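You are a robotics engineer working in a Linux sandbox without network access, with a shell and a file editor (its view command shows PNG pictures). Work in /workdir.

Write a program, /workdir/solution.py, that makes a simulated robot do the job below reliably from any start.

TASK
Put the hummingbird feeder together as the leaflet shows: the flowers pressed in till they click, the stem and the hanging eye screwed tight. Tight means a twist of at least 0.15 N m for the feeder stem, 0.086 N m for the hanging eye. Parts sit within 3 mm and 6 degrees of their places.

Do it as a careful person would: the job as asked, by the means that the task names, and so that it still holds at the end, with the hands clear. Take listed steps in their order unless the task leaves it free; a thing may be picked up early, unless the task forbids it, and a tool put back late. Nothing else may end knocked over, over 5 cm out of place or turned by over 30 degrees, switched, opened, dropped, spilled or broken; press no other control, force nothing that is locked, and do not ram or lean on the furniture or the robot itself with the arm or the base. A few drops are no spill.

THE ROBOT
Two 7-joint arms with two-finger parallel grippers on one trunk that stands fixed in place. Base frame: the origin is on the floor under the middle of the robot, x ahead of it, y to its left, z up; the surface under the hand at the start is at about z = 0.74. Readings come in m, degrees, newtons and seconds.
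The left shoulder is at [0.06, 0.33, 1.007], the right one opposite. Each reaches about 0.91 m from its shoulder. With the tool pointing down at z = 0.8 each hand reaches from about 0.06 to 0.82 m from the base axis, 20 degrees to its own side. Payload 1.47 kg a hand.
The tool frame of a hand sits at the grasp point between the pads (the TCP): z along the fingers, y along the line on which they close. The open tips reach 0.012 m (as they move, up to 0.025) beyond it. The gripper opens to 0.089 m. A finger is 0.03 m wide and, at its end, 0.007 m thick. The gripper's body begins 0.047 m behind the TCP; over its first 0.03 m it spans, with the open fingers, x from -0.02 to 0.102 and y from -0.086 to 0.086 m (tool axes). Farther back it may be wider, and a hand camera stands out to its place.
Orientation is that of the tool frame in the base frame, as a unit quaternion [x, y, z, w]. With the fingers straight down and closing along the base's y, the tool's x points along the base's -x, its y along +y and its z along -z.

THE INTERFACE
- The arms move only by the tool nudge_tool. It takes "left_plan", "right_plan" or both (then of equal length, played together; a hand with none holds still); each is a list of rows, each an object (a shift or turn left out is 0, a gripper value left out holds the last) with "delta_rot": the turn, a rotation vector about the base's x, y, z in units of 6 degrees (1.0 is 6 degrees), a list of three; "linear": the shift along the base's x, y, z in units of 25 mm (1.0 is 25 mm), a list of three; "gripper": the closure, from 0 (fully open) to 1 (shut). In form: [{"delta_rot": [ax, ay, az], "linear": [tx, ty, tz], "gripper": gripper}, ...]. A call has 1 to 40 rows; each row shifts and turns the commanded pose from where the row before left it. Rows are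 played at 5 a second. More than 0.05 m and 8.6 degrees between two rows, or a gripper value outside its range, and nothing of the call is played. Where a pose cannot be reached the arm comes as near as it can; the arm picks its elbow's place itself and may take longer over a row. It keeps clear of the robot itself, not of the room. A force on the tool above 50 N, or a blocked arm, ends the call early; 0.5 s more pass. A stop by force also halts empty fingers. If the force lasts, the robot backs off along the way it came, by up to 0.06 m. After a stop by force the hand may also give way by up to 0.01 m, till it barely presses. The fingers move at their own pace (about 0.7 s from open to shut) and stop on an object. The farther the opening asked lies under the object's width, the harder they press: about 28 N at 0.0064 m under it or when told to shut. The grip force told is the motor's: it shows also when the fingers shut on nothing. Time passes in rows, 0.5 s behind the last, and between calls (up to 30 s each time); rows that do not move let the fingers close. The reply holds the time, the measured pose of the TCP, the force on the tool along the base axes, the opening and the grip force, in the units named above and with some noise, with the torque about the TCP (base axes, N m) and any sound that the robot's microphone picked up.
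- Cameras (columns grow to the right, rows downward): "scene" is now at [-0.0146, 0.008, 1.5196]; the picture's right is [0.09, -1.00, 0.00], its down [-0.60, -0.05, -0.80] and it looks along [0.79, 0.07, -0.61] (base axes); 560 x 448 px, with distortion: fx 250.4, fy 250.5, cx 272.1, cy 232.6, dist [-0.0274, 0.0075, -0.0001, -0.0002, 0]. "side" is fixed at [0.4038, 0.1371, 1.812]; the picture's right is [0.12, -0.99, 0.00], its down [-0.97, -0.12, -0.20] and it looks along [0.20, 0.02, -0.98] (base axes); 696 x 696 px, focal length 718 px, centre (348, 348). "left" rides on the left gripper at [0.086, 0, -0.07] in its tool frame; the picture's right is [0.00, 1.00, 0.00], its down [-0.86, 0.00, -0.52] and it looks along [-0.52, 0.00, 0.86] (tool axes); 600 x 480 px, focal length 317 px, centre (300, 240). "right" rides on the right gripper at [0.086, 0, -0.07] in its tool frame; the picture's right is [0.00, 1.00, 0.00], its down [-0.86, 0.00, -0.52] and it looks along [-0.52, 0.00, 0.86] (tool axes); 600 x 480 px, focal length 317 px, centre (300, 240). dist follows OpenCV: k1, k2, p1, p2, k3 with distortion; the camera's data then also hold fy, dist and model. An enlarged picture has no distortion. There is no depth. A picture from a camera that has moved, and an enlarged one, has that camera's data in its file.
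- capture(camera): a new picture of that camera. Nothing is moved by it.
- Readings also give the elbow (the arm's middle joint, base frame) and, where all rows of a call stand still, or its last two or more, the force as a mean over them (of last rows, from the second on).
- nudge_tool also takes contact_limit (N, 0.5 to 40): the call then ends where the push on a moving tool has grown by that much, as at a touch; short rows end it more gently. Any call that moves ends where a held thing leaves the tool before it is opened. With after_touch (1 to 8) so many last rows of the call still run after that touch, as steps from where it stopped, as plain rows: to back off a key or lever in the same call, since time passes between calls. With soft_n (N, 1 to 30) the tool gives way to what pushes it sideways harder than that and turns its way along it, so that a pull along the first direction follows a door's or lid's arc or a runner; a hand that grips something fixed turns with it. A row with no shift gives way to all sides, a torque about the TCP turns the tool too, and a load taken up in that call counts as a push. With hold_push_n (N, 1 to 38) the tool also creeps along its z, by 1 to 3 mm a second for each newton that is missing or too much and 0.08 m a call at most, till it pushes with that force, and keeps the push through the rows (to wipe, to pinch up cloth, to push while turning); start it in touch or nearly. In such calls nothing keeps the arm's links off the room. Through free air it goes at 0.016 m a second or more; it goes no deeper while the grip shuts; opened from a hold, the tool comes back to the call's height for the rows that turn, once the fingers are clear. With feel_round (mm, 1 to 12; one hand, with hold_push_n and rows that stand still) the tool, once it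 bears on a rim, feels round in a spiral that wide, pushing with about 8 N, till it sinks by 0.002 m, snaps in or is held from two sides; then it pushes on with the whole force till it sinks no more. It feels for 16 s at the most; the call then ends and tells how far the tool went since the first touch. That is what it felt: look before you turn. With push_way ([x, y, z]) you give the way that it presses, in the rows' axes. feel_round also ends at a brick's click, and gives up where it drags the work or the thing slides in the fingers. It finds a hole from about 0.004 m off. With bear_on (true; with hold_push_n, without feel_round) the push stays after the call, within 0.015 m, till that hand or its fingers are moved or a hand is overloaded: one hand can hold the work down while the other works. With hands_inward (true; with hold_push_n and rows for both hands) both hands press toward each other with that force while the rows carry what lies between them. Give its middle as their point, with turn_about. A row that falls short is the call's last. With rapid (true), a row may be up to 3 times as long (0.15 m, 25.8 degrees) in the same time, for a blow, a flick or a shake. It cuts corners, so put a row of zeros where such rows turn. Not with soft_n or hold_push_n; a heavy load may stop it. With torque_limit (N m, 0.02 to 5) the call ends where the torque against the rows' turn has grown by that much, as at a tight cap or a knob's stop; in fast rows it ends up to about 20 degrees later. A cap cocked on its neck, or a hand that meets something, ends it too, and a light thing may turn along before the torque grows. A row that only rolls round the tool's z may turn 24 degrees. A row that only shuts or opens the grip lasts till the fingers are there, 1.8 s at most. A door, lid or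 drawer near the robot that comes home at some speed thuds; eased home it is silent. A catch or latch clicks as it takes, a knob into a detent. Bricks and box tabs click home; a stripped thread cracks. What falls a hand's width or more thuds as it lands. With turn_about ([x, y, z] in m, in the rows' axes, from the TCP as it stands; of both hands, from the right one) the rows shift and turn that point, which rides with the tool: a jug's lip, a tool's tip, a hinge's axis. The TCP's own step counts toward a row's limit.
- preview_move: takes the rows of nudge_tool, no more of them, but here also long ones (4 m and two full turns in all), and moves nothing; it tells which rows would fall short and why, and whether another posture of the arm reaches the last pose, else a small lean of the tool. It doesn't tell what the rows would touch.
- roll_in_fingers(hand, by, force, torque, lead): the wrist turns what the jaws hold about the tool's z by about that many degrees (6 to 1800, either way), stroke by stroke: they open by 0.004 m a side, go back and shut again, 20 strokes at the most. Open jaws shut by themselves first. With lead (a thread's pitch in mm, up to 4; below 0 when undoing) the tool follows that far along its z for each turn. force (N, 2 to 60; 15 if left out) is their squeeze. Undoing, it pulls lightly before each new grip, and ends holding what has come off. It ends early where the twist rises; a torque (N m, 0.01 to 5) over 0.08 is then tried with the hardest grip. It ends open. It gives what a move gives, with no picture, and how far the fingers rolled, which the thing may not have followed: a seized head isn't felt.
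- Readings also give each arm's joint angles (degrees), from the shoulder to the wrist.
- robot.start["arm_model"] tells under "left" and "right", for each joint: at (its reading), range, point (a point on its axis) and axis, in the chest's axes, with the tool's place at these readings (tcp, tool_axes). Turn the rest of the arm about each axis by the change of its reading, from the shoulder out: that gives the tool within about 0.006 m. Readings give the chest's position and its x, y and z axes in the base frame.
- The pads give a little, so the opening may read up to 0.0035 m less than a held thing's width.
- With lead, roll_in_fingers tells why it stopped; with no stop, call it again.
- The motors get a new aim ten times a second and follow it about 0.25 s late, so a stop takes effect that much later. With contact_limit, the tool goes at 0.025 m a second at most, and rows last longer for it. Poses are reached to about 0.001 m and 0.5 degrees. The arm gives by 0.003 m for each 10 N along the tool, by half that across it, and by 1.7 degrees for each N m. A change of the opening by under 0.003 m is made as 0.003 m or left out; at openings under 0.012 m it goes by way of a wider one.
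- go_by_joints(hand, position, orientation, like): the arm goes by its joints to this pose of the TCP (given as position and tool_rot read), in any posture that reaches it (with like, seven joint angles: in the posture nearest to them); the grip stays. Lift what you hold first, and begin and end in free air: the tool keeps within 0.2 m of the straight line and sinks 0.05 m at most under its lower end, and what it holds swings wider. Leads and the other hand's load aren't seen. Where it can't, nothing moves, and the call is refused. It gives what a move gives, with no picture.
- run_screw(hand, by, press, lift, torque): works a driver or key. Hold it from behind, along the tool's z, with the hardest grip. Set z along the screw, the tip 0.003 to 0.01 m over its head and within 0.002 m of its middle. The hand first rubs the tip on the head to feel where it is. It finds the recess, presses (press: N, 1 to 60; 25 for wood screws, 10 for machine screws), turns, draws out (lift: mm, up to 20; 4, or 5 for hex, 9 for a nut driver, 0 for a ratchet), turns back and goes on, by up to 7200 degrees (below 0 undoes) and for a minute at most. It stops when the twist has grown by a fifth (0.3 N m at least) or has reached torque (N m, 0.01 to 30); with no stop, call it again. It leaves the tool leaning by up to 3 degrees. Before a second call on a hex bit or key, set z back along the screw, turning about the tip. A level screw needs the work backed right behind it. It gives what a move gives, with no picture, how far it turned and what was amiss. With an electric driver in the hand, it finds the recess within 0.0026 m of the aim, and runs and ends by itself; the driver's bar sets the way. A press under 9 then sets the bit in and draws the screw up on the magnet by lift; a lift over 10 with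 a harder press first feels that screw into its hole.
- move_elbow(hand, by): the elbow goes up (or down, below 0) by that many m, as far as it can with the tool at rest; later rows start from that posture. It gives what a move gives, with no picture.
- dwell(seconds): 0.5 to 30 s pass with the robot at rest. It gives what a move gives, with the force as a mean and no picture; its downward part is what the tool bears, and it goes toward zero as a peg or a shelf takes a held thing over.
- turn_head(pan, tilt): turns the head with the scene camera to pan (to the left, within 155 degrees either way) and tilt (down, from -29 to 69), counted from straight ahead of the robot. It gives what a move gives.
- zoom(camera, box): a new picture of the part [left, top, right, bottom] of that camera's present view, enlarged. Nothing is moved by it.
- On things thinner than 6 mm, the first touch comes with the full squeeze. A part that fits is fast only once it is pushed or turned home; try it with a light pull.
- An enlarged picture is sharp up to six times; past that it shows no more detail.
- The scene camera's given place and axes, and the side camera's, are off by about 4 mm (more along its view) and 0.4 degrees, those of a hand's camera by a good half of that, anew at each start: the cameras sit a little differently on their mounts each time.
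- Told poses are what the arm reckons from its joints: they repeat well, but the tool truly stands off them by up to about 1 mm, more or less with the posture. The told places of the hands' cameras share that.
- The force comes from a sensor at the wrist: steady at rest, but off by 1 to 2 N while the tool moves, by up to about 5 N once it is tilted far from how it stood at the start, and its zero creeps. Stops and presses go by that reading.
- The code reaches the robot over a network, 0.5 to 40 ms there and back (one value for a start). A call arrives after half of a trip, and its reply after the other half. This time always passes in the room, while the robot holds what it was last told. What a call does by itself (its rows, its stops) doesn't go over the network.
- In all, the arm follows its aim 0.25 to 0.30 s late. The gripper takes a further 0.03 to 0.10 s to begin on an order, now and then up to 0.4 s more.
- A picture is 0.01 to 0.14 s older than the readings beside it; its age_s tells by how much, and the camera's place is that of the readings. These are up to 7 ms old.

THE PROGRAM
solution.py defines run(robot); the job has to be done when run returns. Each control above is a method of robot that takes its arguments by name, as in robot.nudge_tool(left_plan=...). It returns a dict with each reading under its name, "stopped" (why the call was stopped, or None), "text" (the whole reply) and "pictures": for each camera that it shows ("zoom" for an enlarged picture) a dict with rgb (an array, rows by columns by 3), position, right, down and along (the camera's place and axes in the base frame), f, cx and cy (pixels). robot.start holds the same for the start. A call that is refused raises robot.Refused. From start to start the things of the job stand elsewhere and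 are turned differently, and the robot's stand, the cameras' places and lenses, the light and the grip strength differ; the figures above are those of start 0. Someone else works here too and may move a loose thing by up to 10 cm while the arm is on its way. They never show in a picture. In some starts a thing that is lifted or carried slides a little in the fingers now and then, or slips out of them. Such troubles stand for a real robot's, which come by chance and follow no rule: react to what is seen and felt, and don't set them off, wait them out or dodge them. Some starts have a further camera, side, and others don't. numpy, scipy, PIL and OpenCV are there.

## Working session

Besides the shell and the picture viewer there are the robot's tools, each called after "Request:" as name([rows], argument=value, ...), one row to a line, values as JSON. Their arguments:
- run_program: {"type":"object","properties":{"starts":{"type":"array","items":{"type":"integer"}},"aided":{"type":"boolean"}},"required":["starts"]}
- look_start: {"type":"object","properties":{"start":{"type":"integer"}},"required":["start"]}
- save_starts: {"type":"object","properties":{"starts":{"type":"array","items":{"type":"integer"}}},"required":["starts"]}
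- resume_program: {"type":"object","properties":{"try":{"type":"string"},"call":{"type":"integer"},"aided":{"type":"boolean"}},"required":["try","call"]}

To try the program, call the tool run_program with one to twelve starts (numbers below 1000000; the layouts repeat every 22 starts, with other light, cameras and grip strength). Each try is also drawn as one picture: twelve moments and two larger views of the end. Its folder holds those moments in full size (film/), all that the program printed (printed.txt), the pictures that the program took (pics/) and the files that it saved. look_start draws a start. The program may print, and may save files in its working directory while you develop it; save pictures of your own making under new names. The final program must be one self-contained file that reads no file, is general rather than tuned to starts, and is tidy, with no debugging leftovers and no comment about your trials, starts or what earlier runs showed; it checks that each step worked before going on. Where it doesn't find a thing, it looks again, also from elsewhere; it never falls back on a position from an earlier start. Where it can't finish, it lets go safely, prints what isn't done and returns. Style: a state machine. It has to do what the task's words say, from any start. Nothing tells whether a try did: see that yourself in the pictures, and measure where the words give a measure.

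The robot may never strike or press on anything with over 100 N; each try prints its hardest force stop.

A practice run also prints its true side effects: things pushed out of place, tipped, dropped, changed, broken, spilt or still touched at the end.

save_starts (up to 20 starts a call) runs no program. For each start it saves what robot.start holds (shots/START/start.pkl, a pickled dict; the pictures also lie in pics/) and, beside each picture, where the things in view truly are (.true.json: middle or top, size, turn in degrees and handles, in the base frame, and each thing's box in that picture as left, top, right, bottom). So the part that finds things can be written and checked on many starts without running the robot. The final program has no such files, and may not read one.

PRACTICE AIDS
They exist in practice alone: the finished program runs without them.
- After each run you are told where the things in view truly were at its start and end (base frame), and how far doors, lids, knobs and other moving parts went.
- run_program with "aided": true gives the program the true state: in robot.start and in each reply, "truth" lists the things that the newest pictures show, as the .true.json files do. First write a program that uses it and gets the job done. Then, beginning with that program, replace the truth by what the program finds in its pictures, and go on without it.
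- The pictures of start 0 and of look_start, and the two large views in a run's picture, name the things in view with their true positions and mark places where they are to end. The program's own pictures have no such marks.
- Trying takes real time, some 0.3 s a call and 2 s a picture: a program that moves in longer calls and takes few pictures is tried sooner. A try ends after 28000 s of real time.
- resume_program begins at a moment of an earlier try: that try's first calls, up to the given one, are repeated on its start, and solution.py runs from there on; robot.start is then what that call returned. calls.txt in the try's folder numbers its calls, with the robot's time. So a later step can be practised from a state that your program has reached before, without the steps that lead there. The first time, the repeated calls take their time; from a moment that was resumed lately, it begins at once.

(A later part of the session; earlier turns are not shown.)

```bash
cd /workdir; sed -n 860,1290p solution.py
```

```text
        reply = self.play(self.rows_through(poses, step, 7.5) + [row()], **options)
        if reply["stopped"]:
            raise Setback(reply["stopped"])
        if np.linalg.norm(self.at - poses[-1].at) > 6 * MM:
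            raise Setback(f"the {self.side} hand fell short of its aim")

    def travel(self, goal, relief, load=None):
        """Goes to the goal over everything that stands in the way; with a load, it feels its way down."""
        points, start = hand_points(self.gap), self.pose
        if load is not None:
            points = np.vstack([points, load.corners])
        for height in np.arange(min(start.at[2], goal.at[2]), 1.12, 0.01):
            up, over = (pose.moved(UP * max(0, height - pose.at[2])) for pose in (start, goal))
            way = [self.within_reach(pose) for pose in [up, *up.steps_to(over, 30)]]
            if all(self.has_room(pose, points, relief) for pose in way):
                break
        if load is None:
            self.follow([*way[::10], goal], 0.035)
        else:
            self.follow(way[::10])
            self.follow([goal], 5 * MM, contact_limit=7)

    def park(self, relief):
        """Takes the hand out of the way, and raises the elbow again where it has drifted aside."""
        goal, sense = PARKED[self.side], 1 if self.side == "right" else -1
        if np.linalg.norm(self.at - goal.at) > 10 * MM:
            self.travel(goal, relief)
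        if abs(self.reading("joint angles")[2]) > 30:
            heading = self.heading(goal.at)
            self.call("go_by_joints", hand=self.side, position=goal.at.tolist(),
                      orientation=Rotation.from_matrix(goal.axes).as_quat().tolist(),
                      like=[sense * heading, -12, 0, 130, 0, 62, sense * (heading - goal.yaw)])

    def settle(self, point):
        for _ in range(5):
            miss = point - self.at
            if np.hypot(*miss[:2]) < 0.4 * MM and abs(miss[2]) < 0.7 * MM:
                break
            self.shift(0.7 * miss, rest=1)

    def look(self, points, margin):
        """A picture from the hand's camera, enlarged on the points."""
        pose = self.pose
        box = self.first_view.box(self.first_pose.place((points - pose.at) @ pose.axes), margin)
        data = self.call("zoom", camera=self.side, box=box)["pictures"]["zoom"]
        return Picture(data, 0.0 if self.camera_offset is None else pose.axes @ self.camera_offset)

    def calibrate(self):
        """Finds how the hand's camera really sits, from where it shows the fingers."""
        self.open(0.044)
        picture = self.look(self.fingers.corners, 8 * MM)
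        fingers = self.fingers
        ray = unit(fingers.middle - picture.eye)
        seen, support = align_best([picture], [fingers.moved(ray * MM * k) for k in (0, -4, 4)], (4, 4, 4, 0, 0, 0))
        if support < SOUND_FIT:
            raise Setback(f"the {self.side} camera does not show its fingers clearly")
        self.camera_offset = (fingers.at - seen.at) @ fingers.axes


class Head:
    """The scene camera, turned to the table. offset corrects where it is told to be."""

    PATCHES = [np.array([(x, y, TABLE) for x in (0.47, 1.02) for y in span]) for span in ((-0.34, 0.2), (0.1, 0.64))]

    def __init__(self, robot):
        self.robot, self.offset = robot, np.zeros(3)
        robot.turn_head(pan=8, tilt=48)
        self.first_view = Picture(robot.capture(camera="scene")["pictures"]["scene"])

    def look(self):
        replies = [self.robot.zoom(camera="scene", box=self.first_view.box(patch, 0.02)) for patch in self.PATCHES]
        return Overhead([Picture(reply["pictures"]["zoom"], self.offset) for reply in replies])


# ---------------------------------------------------------------- Planning a move

LEANS = range(-64, 65, 4)
MOST_LEAN = 76
NEARLY_UPRIGHT = 6


@dataclass(eq=False)
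class Move:
    """One part's way from where it is to its seat, or (with no seat) to a better place on the table."""
    kind: Kind
    hold: Hold
    arm: Arm
    part: Part
    grip: Pose
    goal: Pose
    seat: Part = None

    @property
    def hover(self):
        """The grip, raised till the fingertips are clear of the part."""
        tips = self.grip.place(hand_points(self.hold.span))[:, 2].min()
        return self.grip.moved(UP * (self.part.corners[:, 2].max() - tips + 16 * MM))


def holding(held, foot, yaw, tilt=0.0):
    """The hand's pose that has the held part's foot at that point and its axis so far from upright."""
    x, y, z = FLIP @ held.axes[:, 2]
    lean = np.degrees(np.arctan2(x, z))
    pose = Pose(foot, yaw, lean - np.sign(lean) * tilt, np.degrees(np.arctan(y / z)) if z > 0.5 else 0.0)
    return pose.moved(-pose.axes @ held.at)


def on_end(tilt):
    return min(tilt, 180 - tilt) < NEARLY_UPRIGHT


def overhang(hold, part, tilt):
    """How far the fingertips may reach below the hold when the part rests with this tilt."""
    up = turn_z(bearing(part.axes[2])) @ turn_y(tilt) @ UP
    above = hold.height * up[2] - float(np.min(part.shape.corners @ up))
    return round(min(above - 1.8 * MM, hold.room) if on_end(tilt) else min(above - 0.8 * MM, 20 * MM), 4)


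@lru_cache(maxsize=None)
def spot_on_pad(*limits):
    """The best place (off the middle, back from the tip) of the hold on a pad, given pairs of lean and overhang."""
    aside, back = np.mgrid[-12:12.1:0.5, 1.5:15:0.25] * MM
    purchase = (15 * MM - np.abs(aside)) * back
    for lean, allowed in limits:
        sin, cos = np.sin(np.radians(lean)), np.cos(np.radians(lean))
        purchase *= back * cos + 15 * MM * abs(sin) + aside * sin <= allowed + 1e-6
    best = np.argmax(purchase)
    return (aside.flat[best], back.flat[best]) if purchase.any() else None


def ease(arm, pose, raised, gap, relief):
    """The cost of working at a pose: low when it is well within reach, roomy and not twisted; inf when impossible."""
    reach = min(arm.spare_reach(pose), arm.spare_reach(pose.moved(UP * raised)))
    if reach < 0 or abs(pose.lean) > MOST_LEAN or sum(map(pose.near, arm.failed)) > 1:
        return np.inf
    points = pose.place(hand_points(gap))
    tight = sum(relief.clearance(points, margin * MM) < -0.5 * MM for margin in (3, 6, 9, 15))
    if tight == 4 or not arm.forearm_clears(pose, relief):
        return np.inf
    twisted = abs(pose.yaw - arm.heading(pose.at) - arm.habit)
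    return abs(pose.lean) + 0.03 * twisted + 5 * tight ** 2 + 600 * max(0, 0.015 - reach)


def grip_yaws(arm, kind, part, to_seat):
    """The hand's yaws at which it can shut on the part, each with a cost for being askew."""
    heading = arm.heading(part.at)
    if not on_end(part.tilt):
        yaws = [(bearing(part.axes[:, 2]) + turn, 0) for turn in (0, 180)]
    elif kind is EYE and to_seat:
        yaws = [(part.yaw + turn, 0) for turn in (0, 180)]
    elif kind is EYE:
        yaws = [(part.yaw + turn + askew, 2 * abs(askew)) for turn in range(0, 360, 90) for askew in range(-24, 25, 12)]
    else:
        yaws = [(heading + turn, 0) for turn in range(-YAW_RANGE, YAW_RANGE + 1, 15)]
    return [(heading + wrap(yaw - heading), cost) for yaw, cost in yaws if abs(wrap(yaw - heading)) < YAW_RANGE + 1]


def grips(arms, kind, hold, part, end_tilt, to_seat, relief):
    """The ways (cost, arm, pose) to take the part so that it can be put down with that tilt, the easiest first.

    A part that lies hemmed in may be taken with the very fingertips, but only to be put down on the table.
    """
    found = {}
    now, later = overhang(hold, part, part.tilt), overhang(hold, part, end_tilt)
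    raised = part.corners[:, 2].max() - part.place(UP * hold.height)[2] + now + 16 * MM
    for arm in arms:
        for (yaw, askew), lean in product(grip_yaws(arm, kind, part, to_seat), LEANS):
            grip = Pose(part.place(UP * hold.height), yaw, lean)
            end_lean = round(holding(part.seen_from(grip), grip.at, yaw, end_tilt).lean)
            spot = spot_on_pad((lean, now), (end_lean, later))
            if spot and abs(end_lean) <= (kind.lean + 3 if to_seat else MOST_LEAN):
                grip = grip.moved(-grip.axes @ [spot[0], 0, tip_reach(hold.span) - spot[1]])
                cost = ease(arm, grip, raised, hold.gap, relief)
                if cost == np.inf and abs(lean) <= 8 and not to_seat and not on_end(part.tilt):
                    lift = -relief.clearance(grip.place(hand_points(hold.gap)), 3 * MM)
                    grip = grip.moved(UP * np.clip(lift, 0, spot[1] + 2 * MM))
                    cost = ease(arm, grip, raised, hold.gap, relief) + 100 + 10 * abs(lean)
                cost += abs(end_lean) / 2 + askew
                if cost < found.get((arm, lean, end_lean), [np.inf])[0]:
                    found[arm, lean, end_lean] = cost, arm, grip
    return sorted(found.values(), key=first)


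def seat_goals(arm, kind, hold, held, seats, relief):
    for seat in seats:
        for turn in [90] if kind.twist else range(-90, 91, 15):
            goal = holding(held, seat.at, arm.heading(seat.at) + turn)
            yield ease(arm, goal, TABLE + kind.entry + 20 * MM - seat.at[2], hold.gap, relief), goal, seat


def table_goals(arm, left, kind, hold, held, tilt, spots, relief):
    """Ways to put the held part down with that tilt so that the left hand takes it well afterwards."""
    lean = abs(holding(held, CORNER, 0, tilt).lean)
    in_reach = ((cost, at) for cost, at in spots if arm.spare_reach(Pose(at + UP * 0.06, arm.heading(at), lean)) > 0)
    for awkward, spot in islice(in_reach, 16):
        for turn in range(-YAW_RANGE, YAW_RANGE + 1, 30):
            goal = holding(held, spot, arm.heading(spot) + turn, tilt)
            part = held.carried_by(goal)
            goal = goal.moved(np.r_[(spot - part.middle)[:2], TABLE - part.corners[:, 2].min()])
            cost = ease(arm, goal, 40 * MM, hold.gap, relief) + awkward
            if tilt:
                cost += 60 * part.axes[:, 2] @ toward(left.heading(spot))
            elif kind is EYE and cost < np.inf:
                cost += min(ease(left, Pose(spot + UP * hold.height, yaw), 40 * MM, hold.gap, relief)
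                            for yaw, _ in grip_yaws(left, kind, held.carried_by(goal), True))
            yield cost, goal, None


def free_spots(part, table, relief):
    """Spots on the table where the left hand could take the part easily, with their costs, the best first."""
    room = distance_within(table & (relief.heights < TABLE + MM))[::10, ::10].ravel()
    room -= np.linalg.norm((part.corners - part.middle)[:, :2], axis=1).max()
    spots = GRID[::10, ::10].reshape(-1, 3)
    near = np.linalg.norm((spots - SHOULDER["left"])[:, :2], axis=1) < (0.685 if part.tilt < NEARLY_UPRIGHT else 0.62)
    costs = 100 * np.linalg.norm(spots - part.at, axis=1) - 600 * np.minimum(room, 0.05)
    good = grown(table, -45 * MM)[cells(spots)] & (room > 12 * MM) & near
    return sorted(zip(costs[good], spots[good]), key=first)


def plan_move(arms, kind, part, relief, seats=(), table=None):
    """Plans the part's move to one of the seats or, given the table, to a better place on it; None if there is none."""
    def moves(tilt):
        for effort, arm, grip in grips(arms, kind, hold, part, tilt, bool(seats), relief):
            held = part.seen_from(grip)
            goals = (seat_goals(arm, kind, hold, held, seats, relief) if seats
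                     else table_goals(arm, arms[0], kind, hold, held, tilt, spots, relief))
            cost, goal, seat = min(goals, key=first, default=(np.inf, None, None))
            if cost < np.inf:
                yield effort + cost, Move(kind, hold, arm, part, grip, goal, seat)

    hold, spots = kind.hold_for(part), None if seats else free_spots(part, table, relief)
    for tilt in [0] if seats else [tilt for tilt in kind.tilts if tilt < max(part.tilt + 25, 50)]:
        for _, move in sorted(islice(moves(tilt), 10), key=first):
            if move.arm.can_follow([move.hover, move.grip, move.hover, move.goal.moved(UP * 20 * MM), move.goal]):
                return move
    return None


def plan_nudge(arms, part, shifts, table, relief):
    """How the shut fingertips can shift the part into the open, from behind or else from on top; None if they cannot.

    Gives an arm, its pose, the shift, and whether the fingertips are on top.
    """
    body, with_part = part.corners, Relief(relief.heights, [part])
    free = table & (relief.heights < body[:, 2].min() + 3 * MM)
    room = (np.minimum(distance_within(free), 0.035) - 4 * np.minimum(distance_within(~free), 0.1)
            + np.minimum(distance_within(table), 0.1))
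    crest = body[body[:, 2] > body[:, 2].max() - 1.5 * MM]
    top, outermost = crest.mean(axis=0), crest[np.argmax(room[cells(crest)])]

    def cost(shift):
        far = min(apart(part.middle + shift, shoulder) for shoulder in SHOULDER.values())
        return max(far, 0.66) / 3 - room[cells(body + np.linspace(0, 1, 6)[:, None, None] * shift)].mean()

    def touches(ranked):
        for shift, height in product(ranked[:6], (part.middle[2], top[2] - 5 * MM)):
            behind = np.min((body - part.middle) @ unit(shift)) - 14 * MM
            yield np.r_[part.middle[:2], height] + behind * unit(shift), 1.3 * shift, False
        rolls = part.shape is STEM.shape and not on_end(part.tilt)
        follows = [shift for shift in ranked if not rolls or abs(unit(shift) @ part.axes[:, 2]) > 0.8]
        yield from product((top, (top + 2 * outermost) / 3), follows[:6], [True])

    for spot, shift, on_top in touches(sorted(shifts, key=cost)):
        ways = []
        for arm, turn, lean in product(arms, range(-90, 91, 30), LEANS[::2]):
            pose = Pose(spot, arm.heading(spot) + turn, lean)
            pose = pose.moved(-pose.axes @ [-13 * MM * np.sign(lean), 0, tip_reach(0) - MM])
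            effort = ease(arm, pose, 20 * MM, 0, relief if on_top else with_part)
            ways.append((effort + ease(arm, pose.moved(shift), 20 * MM, 0, relief), arm, pose))
        effort, arm, pose = min(ways, key=first)
        if effort < np.inf:
            return arm, pose, shift, on_top
    return None


def viewpoints(arms, spot, distance, relief, asides=(0.0,)):
    """An arm, and poses side by side from which its camera sees the spot from that distance."""
    found = []
    for arm, turn, lean in product(arms, range(-90, 91, 30), range(0, 61, 10)):
        pose = Pose(spot, arm.heading(spot) + turn, lean)
        poses = [pose.moved(-pose.axes @ (CAMERA + distance * SIGHT + [0, aside, 0])) for aside in asides]
        if all(arm.spare_reach(one) > 5 * MM and arm.has_room(one, hand_points(FULL_GAP), relief) for one in poses):
            hidden = sum(relief.clearance(np.linspace(spot, one.place(CAMERA), 30)[2:], 3 * MM) < 0 for one in poses)
            cost = lean + abs(turn - arm.habit) / 10 + 30 * hidden + 20 * apart(spot, SHOULDER[arm.side])
            found.append((cost, arm, poses))
    if not found:
        raise Setback("no hand can look at that place")
    return min(found, key=first)[1:]


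def feeder_room(table, relief):
    """For each cell of the table, how much room the feeder would have with its middle there."""
    return np.minimum(distance_within(table & (relief.heights < TABLE + MM)) - 0.085,
                      distance_within(relief.heights < TABLE + COVER.seat - 5 * MM) - 0.11)


def better_place(at, table, relief, avoid=None):
    """Where the feeder could be slid to: in easy reach of the left hand and clear of other things, above all avoid."""
    room = feeder_room(table, relief)

    def cost(spot):
        way = room[cells(np.linspace(at, spot, 20))]
        if way.min() < min(way[0] - 2 * MM, 6 * MM):
            return np.inf
        crowding = 0 if avoid is None else max(0, 0.19 - apart(spot, avoid))
        return (apart(spot, at) + 10 * max(0, apart(spot, SHOULDER["left"]) - 0.61) + 5 * crowding
                - 3 * min(way[-1], 0.04))

    return min([at, *(at + shift for k in range(2, 17) for shift in circle(0.01 * k, 36))], key=cost)


# ---------------------------------------------------------------- The job

class State(Enum):
    SURVEY = auto()
    CHOOSE = auto()
    LOCATE = auto()
    SEARCH = auto()
    STUDY = auto()
    DRAW = auto()
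    NUDGE = auto()
    APPROACH = auto()
    GRIP = auto()
    SET_DOWN = auto()
    AIM = auto()
    INSERT = auto()
    PRESS = auto()
    SCREW = auto()
    RELEASE = auto()
    CHECK = auto()
    RECOVER = auto()
    DONE = auto()
    STUCK = auto()


SETBACKS_PER_STEP = 14
STATES_PER_STEP = 250
FEEDER_RANGE = 0.655
LOOKOUTS = [np.array([x, y, TABLE]) for x in (0.62, 0.84) for y in (0.1, -0.15, 0.38)]
HABITS = (0, 0, 60, -60, 100, -100)
PECKS = ([np.zeros(3)], [np.zeros(3), *circle(1.5 * MM, 6)], [np.zeros(3), *circle(1.5 * MM, 6), *circle(3 * MM, 11)])
LIGHTLY = 3


class Job:
    """The state machine. Each state is the method of its name and returns the next state.

    loose are the parts known to lie about, strays the places where a missing one may be, and suspect the place where
    the part in work was left in doubt. held is that part in the hand's frame, fast whether it has been fastened.
    """

    def __init__(self, robot):
        readings = dict(robot.start)
        self.head, self.troubles = Head(robot), (Setback, robot.Refused, ValueError, cv2.error)
        self.arms = [Arm(robot, readings, side) for side in ("left", "right")]
        self.ground, self.table = np.full(GRID.shape[:2], TABLE + 0.11, np.float32), None
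        self.feeder, self.loose, self.strays, self.lookouts = None, [], [], []
        self.move = self.held = self.depth_error = self.suspect = self.hindered = self.sighted = None
        self.aims, self.fast, self.drawn, self.studied = 0, False, False, False

    def run(self):
        state, step, states, setbacks = State.SURVEY, 0, 0, 0
        while state not in (State.DONE, State.STUCK):
            if len(STEPS) - len(self.steps_left) > step:
                step, states, setbacks = step + 1, 0, 0
            for arm in self.arms:
                arm.habit = HABITS[setbacks % len(HABITS)]
            try:
                state, states = getattr(self, state.name.lower())(), states + 1
            except self.troubles as trouble:
                print(f"Setback in {state.name}: {trouble}")
                if state in (State.APPROACH, State.GRIP):
                    self.move.arm.failed.append(self.move.grip)
                state, setbacks = State.RECOVER, setbacks + 1
            if setbacks > SETBACKS_PER_STEP or states > STATES_PER_STEP:
                state = State.STUCK
        if state is State.STUCK:
            self.let_go()
        print("Not done: " + ", ".join(kind.name for kind in self.steps_left) if self.steps_left
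              else "The feeder is assembled.")

    # ------------------------------------------------------------ What is known

    @property
    def steps_left(self):
        return STEPS[len(self.feeder.fitted) if self.feeder else 0:]

    @property
    def kind(self):
        return self.steps_left[0]

    @property
    def things(self):
        return self.loose + (self.feeder.parts if self.feeder else [])

    def relief(self, without=None):
        return Relief(self.ground, [part for part in self.things if part is not without])

    def loose_of(self, kind):
        return [part for part in self.loose if part.shape is kind.shape]

    def missing(self, kind):
        return self.steps_left.count(kind) - len(self.loose_of(kind))

    def take_stock(self, view):
        """Notes the loose parts that stand upright in the view, and patches that may be the next part, fallen over."""
        view.explain(self.things, 7.5 * MM)
        on_block = np.abs(self.ground - TABLE - BLOCK_HEIGHT) < MM
        for kind in (COVER, MOAT, FLOWER, STEM, EYE, SEAL):
            height, region = (TABLE + BLOCK_HEIGHT - COVER_TOP, on_block) if kind is FLOWER else (TABLE, self.table)
            for _ in range(self.missing(kind)):
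                part = view.find(kind.shape, height, region)
                if part and not (kind is self.kind and view.overlap(part.middle, self.suspect)):
                    self.loose.append(part)
        if self.steps_left:
            shape, relief = self.kind.shape, self.relief()
            least = 0.2 * np.prod(np.sort(np.ptp(shape.corners, axis=0))[:2]) / CELL ** 2
            spots = [relief.meets(view, blob.mean(axis=0), 12 * MM) for blob in blobs(view.unexplained[shape.tint])
                     if len(blob) > least]
            self.strays += [spot for spot in spots if grown(self.table, -15 * MM)[cells(spot)]][:4]

    def sight_feeder(self, view):
        """Looks for the feeder in the view; where it is not as known, it has to be measured anew."""
        if self.feeder and self.feeder.fitted:
            seen = view.find(COVER.shape, TABLE + COVER.seat, self.table)
        else:
            seen = view.find(CONE, TABLE, self.table)
        if seen and not self.feeder:
            self.feeder = Feeder(seen.at)
        elif seen and apart(seen.at, self.feeder.at) > 6 * MM:
            self.feeder.move_to(seen.at)
```

```bash
cd /workdir; sed -n 1290,1720p solution.py
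```

```text
            self.feeder.move_to(seen.at)
            self.feeder.measured = False
        return seen and seen.at

    def measure_feeder(self, arm):
        feeder = self.feeder
        if feeder.fitted:
            feeder.measure_cover(arm.look(feeder.part(COVER).corners, 10 * MM), arm.fingers)
        else:
            for shape, doubt in ((CONE, 14 * MM), (POST, 2 * MM)):
                part = replace(feeder.frame, shape=shape)
                picture = arm.look(part.corners, 2 * doubt + 2 * MM)
                guesses = [part, *map(part.moved, circle(doubt, 6))]
                part, support = align_best([picture], guesses, (8, 8, 0, 0, 0, 0), [arm.fingers], doubt + 2 * MM)
                if support < SOUND_FIT:
                    raise Setback("the basin's post is not where it was")
                feeder.move_to(part.at)
        feeder.measured = True

    def squeezed(self, part):
        """The ovals that the rubber seal may be between the fingers; none for the other parts."""
        across, widths = self.move.arm.pose.axes[:, 1] @ part.axes, self.move.arm.gap + MM * np.arange(2)
        squeezes = [np.eye(3) - np.outer(across, across) * (1 - width / self.move.hold.span) for width in widths]
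        return [replace(part, shape=Shape("rubber", SEAL.shape.bodies[0] @ squeeze))
                for squeeze in squeezes if self.move.kind is SEAL]

    def sense_held(self, picture):
        """Measures how the part sits in the fingers now, and tells whether it was seen there."""
        pose, fingers = self.move.arm.pose, [self.move.arm.fingers]
        was = self.held.carried_by(pose)
        part, support = align_best([picture], self.squeezed(was) or [was], snug(was), fingers, 6 * MM)
        if support < GOOD_FIT or apart(part.at, was.at) > 1.6 * MM:
            was = replace(was, shape=part.shape)
            part, support = align([picture], was, SLIDE, fingers, 10 * MM)
            if support < GOOD_FIT:
                pivot = was.place(UP * self.move.hold.height)
                swung = [was.turned(pivot, angle * pose.axes[:, 1]) for angle in range(-40, 41, 10)]
                part, support = max((part, support), align_best([picture], swung, ANY_POSE, fingers), key=second)
            if support < SOUND_FIT:
                return False
            part = part.moved(-pose.axes @ self.depth_error)
        self.held = part.seen_from(pose)
        return True

    def count_fitted(self, seat):
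        self.feeder.fitted.append(seat.seen_from(self.feeder.frame))
        self.suspect, self.fast, self.drawn = None, False, False
        for arm in self.arms:
            arm.failed.clear()

    # ------------------------------------------------------------ Moving

    def is_holding(self):
        return self.held is not None and self.move.arm.grips_something()

    def park(self, but=None):
        for arm in self.arms:
            if arm is not but:
                arm.park(self.relief())

    def go(self, arm, pose, gap):
        """Brings an empty hand to the pose, with the other one out of the way."""
        self.park(but=arm)
        if abs(arm.gap - gap) > 3 * MM:
            arm.open(gap)
        if arm.pose.near(pose):
            arm.follow([pose])
        else:
            arm.travel(pose, self.relief())
        if arm.camera_offset is None:
            arm.calibrate()
            arm.open(gap)

    def close_on(self, move):
        """Lowers the open hand from where it hovers and shuts it on the part."""
        arm, kind, span = move.arm, move.kind, move.hold.span
        arm.settle(np.r_[move.grip.at[:2], arm.at[2]])
        for limit in (4, 7):
            if arm.at[2] > move.grip.at[2] + 2 * MM:
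                arm.shift(UP * (move.grip.at[2] - arm.at[2]), 4 * MM, 1, contact_limit=limit)
        if arm.at[2] > move.grip.at[2] + 3 * MM:
            raise Setback(f"the fingers met something on their way to the {kind.name}")
        arm.settle(move.grip.at)
        arm.open(span - 5 * MM if kind is SEAL else 0)
        if not (arm.grips_something() and (0 if kind is EYE else span - 7 * MM) < arm.gap < span + 3 * MM):
            raise Setback(f"the fingers did not shut on the {kind.name}")

    def open_and_rise(self):
        arm, hold = self.move.arm, self.move.hold
        self.held = None
        arm.open(max(arm.gap, hold.span) + 8 * MM)
        rise = self.move.kind.shape.height - hold.height + hold.room + 20 * MM
        clear = arm.within_reach(arm.pose.moved(UP * rise))
        arm.shift(UP * 10 * MM, rest=1)
        arm.follow([clear], 0.015)

    def let_go(self):
        """Puts down what is held and takes the hands away."""
        def put_down():
            if self.recover() is State.SET_DOWN:
                self.set_down()

        for way_out in (put_down, put_down, self.park):
            try:
                way_out()
            except self.troubles as trouble:
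                print(f"Setback in letting go: {trouble}")

    # ------------------------------------------------------------ States: finding and choosing

    def survey(self):
        self.move = self.hindered = None
        self.park()
        view = self.head.look()
        self.ground, self.table = view.ground()
        self.loose, self.lookouts, self.studied = [], list(LOOKOUTS), False
        self.strays = [] if self.suspect is None else [self.suspect]
        self.sighted = self.sight_feeder(view)
        self.take_stock(view)
        return State.CHOOSE

    def choose(self):
        if not self.steps_left:
            return State.DONE
        if not self.feeder:
            return State.SEARCH
        kind, feeder, parts = self.kind, self.feeder, self.loose_of(self.kind)
        if not feeder.measured and not (kind is COVER and all(apart(part.at, feeder.at) < 0.15 for part in parts)):
            return State.SEARCH if self.sighted is None else State.LOCATE
        if self.missing(kind) and self.strays:
            return State.STUDY
        if not parts:
            return State.SEARCH
        if feeder.fitted and apart(feeder.at, SHOULDER["left"]) > FEEDER_RANGE and not self.drawn:
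            return State.DRAW
        parts.sort(key=lambda part: apart(part.at, SHOULDER["left"]) - part.tilt)
        for part in parts:
            relief = self.relief(without=part)
            self.move = (feeder.measured and plan_move(self.arms, kind, part, relief, seats=feeder.seats(kind))
                         or plan_move(self.arms, kind, part, relief, table=self.table))
            if self.move:
                return State.APPROACH
        self.hindered, self.suspect = parts[0], parts[0].middle
        if not self.studied:
            return State.SURVEY
        beside = apart(self.suspect, feeder.at) < 0.17 and not feeder.carries(self.hindered)
        return State.DRAW if beside and feeder.fitted and not self.drawn else State.NUDGE

    def locate(self):
        """Measures the feeder from close by, which also tells how far off the head camera is."""
        top = max(part.corners[:, 2].max() for part in self.feeder.parts)
        arm, poses = viewpoints(self.arms[:1], np.r_[self.feeder.at[:2], top], 0.135, self.relief())
        self.go(arm, poses[0], FULL_GAP)
        self.measure_feeder(arm)
        if self.sighted is not None:
            self.head.offset[:2] += (self.feeder.at - self.sighted)[:2]
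        return State.SURVEY

    def search(self):
        """Looks over the table with the hand cameras for what the head camera does not show."""
        if not self.lookouts:
            found = self.feeder and self.feeder.measured
            raise Setback(f"the {self.kind.name if found else 'basin'} is nowhere to be seen")
        arm, poses = viewpoints(self.arms, self.lookouts.pop(0), 0.3, self.relief())
        self.go(arm, poses[0], FULL_GAP)
        view = Overhead([arm.look(GRID[::40, ::40].reshape(-1, 3), 0)])
        if not (self.feeder and self.feeder.measured) and self.sight_feeder(view) is not None:
            return State.LOCATE
        self.take_stock(view)
        return State.CHOOSE

    def study(self):
        """Finds out from two viewpoints whether a stray patch is the next part, and how it lies."""
        kind, spot, pictures = self.kind, self.strays.pop(0), []
        arm, poses = viewpoints(self.arms, spot, 0.28 if kind is COVER else 0.18, self.relief(), (-0.045, 0.045))
        for pose in poses:
            self.go(arm, pose, FULL_GAP)
            pictures.append(arm.look(spot[None], np.ptp(kind.shape.corners, axis=0).max() / 2 + 0.045))
        part, support = any_pose(pictures, kind, spot, self.things)
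        self.suspect, self.studied = None, True
        if support < GOOD_FIT or any(apart(part.middle, other.middle) < 10 * MM for other in self.loose_of(kind)):
            return State.CHOOSE
        for seat in self.feeder.seats(kind):
            if self.fast and np.linalg.norm(part.at - seat.at) < 3 * MM and part.tilt < NEARLY_UPRIGHT:
                self.count_fitted(seat)
                return State.SURVEY
        self.loose.append(grounded(part, self.ground, (pictures[0].eye + pictures[1].eye) / 2))
        self.suspect = None if part.tilt < NEARLY_UPRIGHT else part.middle
        return State.CHOOSE

    def draw(self):
        """Slides the feeder to where the left hand reaches it better, or away from a part that it hinders."""
        kind = next(kind for kind in (MOAT, STEM, COVER) if kind not in self.steps_left)
        part, avoid, self.drawn = self.feeder.part(kind), self.hindered and self.hindered.middle, True
        shift = better_place(self.feeder.at, self.table, Relief(self.ground, self.loose), avoid) - self.feeder.at
        relief = Relief(self.ground, [thing for thing in self.things if thing.shape is not kind.shape])
        ways = grips(self.arms[:1], kind, kind.holds[0], part, 0, False, relief) if shift.any() else []
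        if not ways:
            return State.CHOOSE
        _, arm, grip = ways[0]
        self.move = Move(kind, kind.holds[0], arm, part, grip, grip.moved(shift))
        self.go(arm, self.move.hover, self.move.hold.gap)
        self.close_on(self.move)
        self.feeder.measured = False
        arm.follow([self.move.goal], 6 * MM)
        self.feeder.move_to(self.feeder.at + shift)
        self.open_and_rise()
        self.measure_feeder(arm)
        return State.SURVEY

    def nudge(self):
        """Shifts a part that cannot be gripped as it lies into the open. If it lies on the feeder, that may follow."""
        part, shifts, self.drawn = self.hindered, circle(0.05, 24), False
        if self.feeder.carries(part):
            room = feeder_room(self.table, Relief(self.ground, [other for other in self.loose if other is not part]))
            shifts = shifts[room[cells(self.feeder.at + shifts)] > 0]
        plan = plan_nudge(self.arms, part, shifts, self.table, self.relief(without=part))
        if not plan:
            raise Setback(f"there is no way to take the {self.kind.name}")
        arm, pose, shift, on_top = plan
        arm.failed.append(pose)
        self.go(arm, pose.moved(UP * 20 * MM), 0)
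        touched = arm.shift(-UP * (27 if on_top else 20) * MM, 1.5 * MM, contact_limit=2.5)["stopped"]
        if not on_top:
            arm.shift(shift, 4 * MM, contact_limit=8)
        elif touched:
            arm.bear_down(5)
            arm.shift(shift, 3 * MM, hold_push_n=5, push_way=[0, 0, -1])
        self.suspect = self.suspect + (arm.at - pose.at) * [0.6, 0.6, 0]
        arm.shift(UP * 20 * MM, 4 * MM)
        return State.SURVEY

    # ------------------------------------------------------------ States: taking and carrying

    def approach(self):
        move, part, kind = self.move, self.move.part, self.move.kind
        self.go(move.arm, move.hover, move.hold.gap)
        self.suspect = part.middle
        picture = move.arm.look(part.corners, 14 * MM)
        guesses = spins_of(part) if part.tilt < NEARLY_UPRIGHT else [part]
        seen, support = align_best([picture], guesses, UPRIGHT, [move.arm.fingers], 12 * MM)
        if support < (SOUND_FIT if self.studied else SURE_FIT):
            raise Setback(f"the {kind.name} is not as it was seen")
        self.loose[self.loose.index(part)] = move.part = seen
        turned = kind is EYE and abs(seen.axes[:, 0] @ part.axes[:, 1]) > 0.07
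        move.grip = move.grip.moved(seen.middle - part.middle)
        if turned or apart(seen.middle, part.middle) > 6 * MM or move.arm.spare_reach(move.hover) < -2 * MM:
            return State.CHOOSE
        return State.GRIP

    def grip(self):
        move, arm, kind = self.move, self.move.arm, self.move.kind
        self.close_on(move)
        pose, fingers = arm.pose, [arm.fingers]
        off_centre = pose.axes[:, 1] @ (move.part.place(UP * move.hold.height) - pose.at)
        part = expected = move.part.moved(-off_centre * pose.axes[:, 1])
        picture = arm.look(part.corners, 8 * MM)
        guesses = self.squeezed(part) or (spins_of(part) if kind is FLOWER or part.tilt < NEARLY_UPRIGHT else [part])
        part, support = align_best([picture], guesses, snug(part), fingers, 5 * MM)
        if support < GOOD_FIT:
            part, support = align_best([picture], guesses, ANY_POSE, fingers, 6 * MM)
        if support < GOOD_FIT and not move.seat and expected.tilt > NEARLY_UPRIGHT:
            part = expected
        elif support < SOUND_FIT:
            raise Setback(f"the {kind.name} is not between the fingers")
        self.depth_error = (align([picture], part, SLIDE, fingers, 2 * MM)[0].middle - part.middle) @ pose.axes
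        self.held, self.aims, self.fast = part.seen_from(pose), 0, False
        self.loose.remove(move.part)
        if move.seat and apart(part.at, move.seat.at) < 4 * MM and part.at[2] < TABLE + kind.rest + 3 * MM:
            return self.fastening()
        self.suspect = None
        arm.follow([pose.moved(UP * 20 * MM)], 0.01)
        return State.AIM if move.seat else State.SET_DOWN

    def set_down(self):
        move, arm = self.move, self.move.arm
        planned = move.part.seen_from(move.grip).carried_by(move.goal)
        arm.travel(arm.within_reach(move.goal.moved(UP * 20 * MM)), self.relief(), self.held)
        if planned.tilt < NEARLY_UPRIGHT:
            self.sense_held(arm.look(self.held.carried_by(arm.pose).corners, 12 * MM))
            arm.follow([holding(self.held, planned.at + UP * 16 * MM, move.goal.yaw)])
        above = self.held.carried_by(arm.pose).corners[:, 2].min() - planned.corners[:, 2].min()
        arm.shift(-UP * (above + 4 * MM), 2 * MM, contact_limit=2.5)
        self.loose.append(planned)
        self.suspect = None if planned.tilt < NEARLY_UPRIGHT else planned.middle
        self.open_and_rise()
        return State.SURVEY

    def aim(self):
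        """Holds the part just short of its seat, and measures both in one picture."""
        move, arm, kind, relief = self.move, self.move.arm, self.move.kind, self.relief()
        if self.aims == len(PECKS):
            raise Setback(f"the {kind.name} does not go in")
        target = self.feeder.target(kind, move.seat)
        foot = np.r_[move.seat.at[:2], TABLE + max(kind.entry + 14 * MM, 0.09 * (kind is COVER))]
        if kind is not COVER:
            sight = move.goal.axes @ SIGHT
            hides = max(0, sight @ toward(move.goal.yaw) / sight[2] * (target.middle[2] - foot[2]))
            foot -= (move.hold.span / 2 + 2 * MM + hides) * toward(move.goal.yaw)
        arm.travel(arm.within_reach(holding(self.held, foot, move.goal.yaw)), relief, self.held)
        picture = arm.look(np.vstack([self.held.carried_by(arm.pose).corners, target.corners]), 10 * MM)
        if not self.sense_held(picture):
            raise Setback(f"the {kind.name} is not to be seen in the fingers")
        if kind is not COVER:
            others = [arm.fingers, self.held.carried_by(arm.pose)]
            guesses = [target, *map(target.moved, circle(4 * MM, 6))]
            seen, support = align_best([picture], guesses, (5, 5, 0, 0, 0, 0), others)
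            if support < SOUND_FIT:
                raise Setback(f"the place for the {kind.name} is not where it was")
            move.seat = move.seat.moved(seen.at - target.at)
            self.feeder.move_to(self.feeder.at + seen.at - target.at)
        home = holding(self.held, move.seat.at, move.goal.yaw)
        if abs(home.lean) > kind.lean + 15 or relief.clearance(home.place(hand_points(arm.gap)), 0) < -2 * MM:
            raise Setback(f"the {kind.name} has slid too far in the fingers")
        self.aims += 1
        return State.INSERT

    # ------------------------------------------------------------ States: fitting

    def insert(self):
        """Lowers the part into its seat; where it meets the rim instead, tries close beside."""
        move, arm, kind = self.move, self.move.arm, self.move.kind
        for aside in PECKS[self.aims - 1]:
            above = holding(self.held, np.r_[move.seat.at[:2], TABLE + kind.entry + 4 * MM] + aside, move.goal.yaw)
            arm.follow([replace(above, at=np.r_[above.at[:2], arm.at[2]]), above], 0.01)
            arm.settle(above.at)
            rest = above.at[2] - 4 * MM - kind.entry + kind.rest
            for limit in (3, 6):
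                reply = arm.shift(UP * (rest - 6 * MM - arm.at[2]), 2.5 * MM, contact_limit=limit)
                self.fast |= clicks(reply)
                if not self.is_holding():
                    self.suspect = move.seat.middle
                    raise Setback(f"the {kind.name} has left the fingers")
                if not (reply["stopped"] or self.fast) and arm.at[2] < rest - 3 * MM:
                    raise Setback(f"the {kind.name} met nothing where the feeder should be")
                if arm.at[2] < rest + 3 * MM:
                    return self.fastening()
            arm.shift(UP * (above.at[2] - arm.at[2]), 5 * MM)
        return State.AIM

    def fastening(self):
        """Takes note that the part now sits on the feeder, and gives the state that fastens it."""
        move, kind = self.move, self.move.kind
        move.part = self.held.carried_by(move.arm.pose)
        self.held, self.suspect = None, move.seat.middle
        self.fast |= kind is not FLOWER and not kind.twist
        return State.SCREW if kind.twist else State.PRESS if kind is FLOWER else State.RELEASE

    def press(self):
        for force in (18, 26, 36):
            if not self.fast:
                self.fast = clicks(self.move.arm.bear_down(force))
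        self.move.arm.bear_down(LIGHTLY)
        return State.RELEASE

    def screw(self):
        """Turns the part down in half turns about its own axis, then tightens it."""
        move, arm, kind = self.move, self.move.arm, self.move.kind
        axis = np.r_[move.part.at[:2], move.goal.at[2] + kind.rest - kind.seat]
        end, turned = arm.heading(axis) - 90, 0.0
        askew = apart(axis, arm.at) > 1.5 * MM or np.hypot(arm.pose.lean, arm.pose.bank) > 2
        while turned < 2400:
            if askew or arm.pose.yaw < end + 30:
                lower = min(turned / 360 * PITCH, kind.rest - kind.seat)
                fresh = Pose(axis - UP * lower, arm.pose.yaw + 180 * (arm.pose.yaw < end + 30))
                arm.open(move.hold.gap)
                if askew:
                    arm.follow([replace(fresh, yaw=arm.pose.yaw)], 4 * MM)
                arm.roll(fresh.yaw - arm.pose.yaw)
                arm.settle(fresh.at)
                arm.open(0)
                if not arm.grips_something():
                    raise Setback(f"the {kind.name} is no longer between the fingers")
            yaw, askew = arm.pose.yaw, False
            arm.play([row()] * 3, hold_push_n=LIGHTLY)
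            stopped = arm.roll(end - yaw, 15, hold_push_n=LIGHTLY, torque_limit=0.065)["stopped"]
            if stopped and self.tighten():
                self.fast = True
                return State.RELEASE
            turned += max(yaw - arm.pose.yaw, 30)
        raise Setback(f"the {kind.name} does not get tight")

    def tighten(self):
        """Turns on by small steps, bearing down so that the basin cannot follow. Tells whether it is safely tight."""
        arm, tight, twists = self.move.arm, self.move.kind.twist, [0.0]
        arm.bear_down(14)
        while len(twists) < 15 and twists[-1] < 1.6 * tight:
            arm.play([row(turn=-3 * UP), row(), row()])
            twists.append(float(arm.reading("torque")[2]))
        arm.bear_down(LIGHTLY)
        return max(twists) >= 1.3 * tight

    def release(self):
        self.open_and_rise()
        return State.CHECK

    def check(self):
        """Counts the part as fitted only when it is seen in its seat."""
        move, arm, kind, feeder = self.move, self.move.arm, self.move.kind, self.feeder
        seat = min(feeder.seats(kind), key=lambda one: apart(one.at, move.seat.at)).seen_from(feeder.frame)
        feeder.fitted.append(seat)
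        try:
            self.measure_feeder(arm)
        finally:
            feeder.fitted.remove(seat)
        seat = seat.carried_by(feeder.frame)
        part = feeder.target(kind, seat) if kind is COVER else seat
        others = [arm.fingers] + ([feeder.part(STEM)] if kind is SEAL else [])
        seen, support = align_best([arm.look(part.corners, 8 * MM)], spins_of(part), SEATED, others, 5 * MM)
        if support < SOUND_FIT or np.linalg.norm(seen.at - part.at) > (6 if self.fast else 2.8) * MM:
            raise Setback(f"the {kind.name} is not in its seat")
        self.count_fitted(seat)
        return State.SURVEY

    def recover(self):
        """Brings a held part back to where it was taken or, if that fails, puts it down right there; starts afresh."""
        move = self.move
        if self.feeder:
            self.feeder.measured = False
        if self.is_holding():
            if move.goal is not move.grip:
                move.goal, move.seat = move.grip, None
                return State.SET_DOWN
            move.arm.shift(UP * (TABLE - move.arm.at[2]), 4 * MM, contact_limit=4)
        if move:
            self.open_and_rise()
        return State.SURVEY


def run(robot):
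    Job(robot).run()
```

```bash
cd /workdir; mkdir -p bak/49; cp dev/*.py bak/49/; cp solution.py bak/49/solution.py; md5sum solution.py
```

```text
0572a5773a18a36baef8d0be80a15f72  solution.py
```

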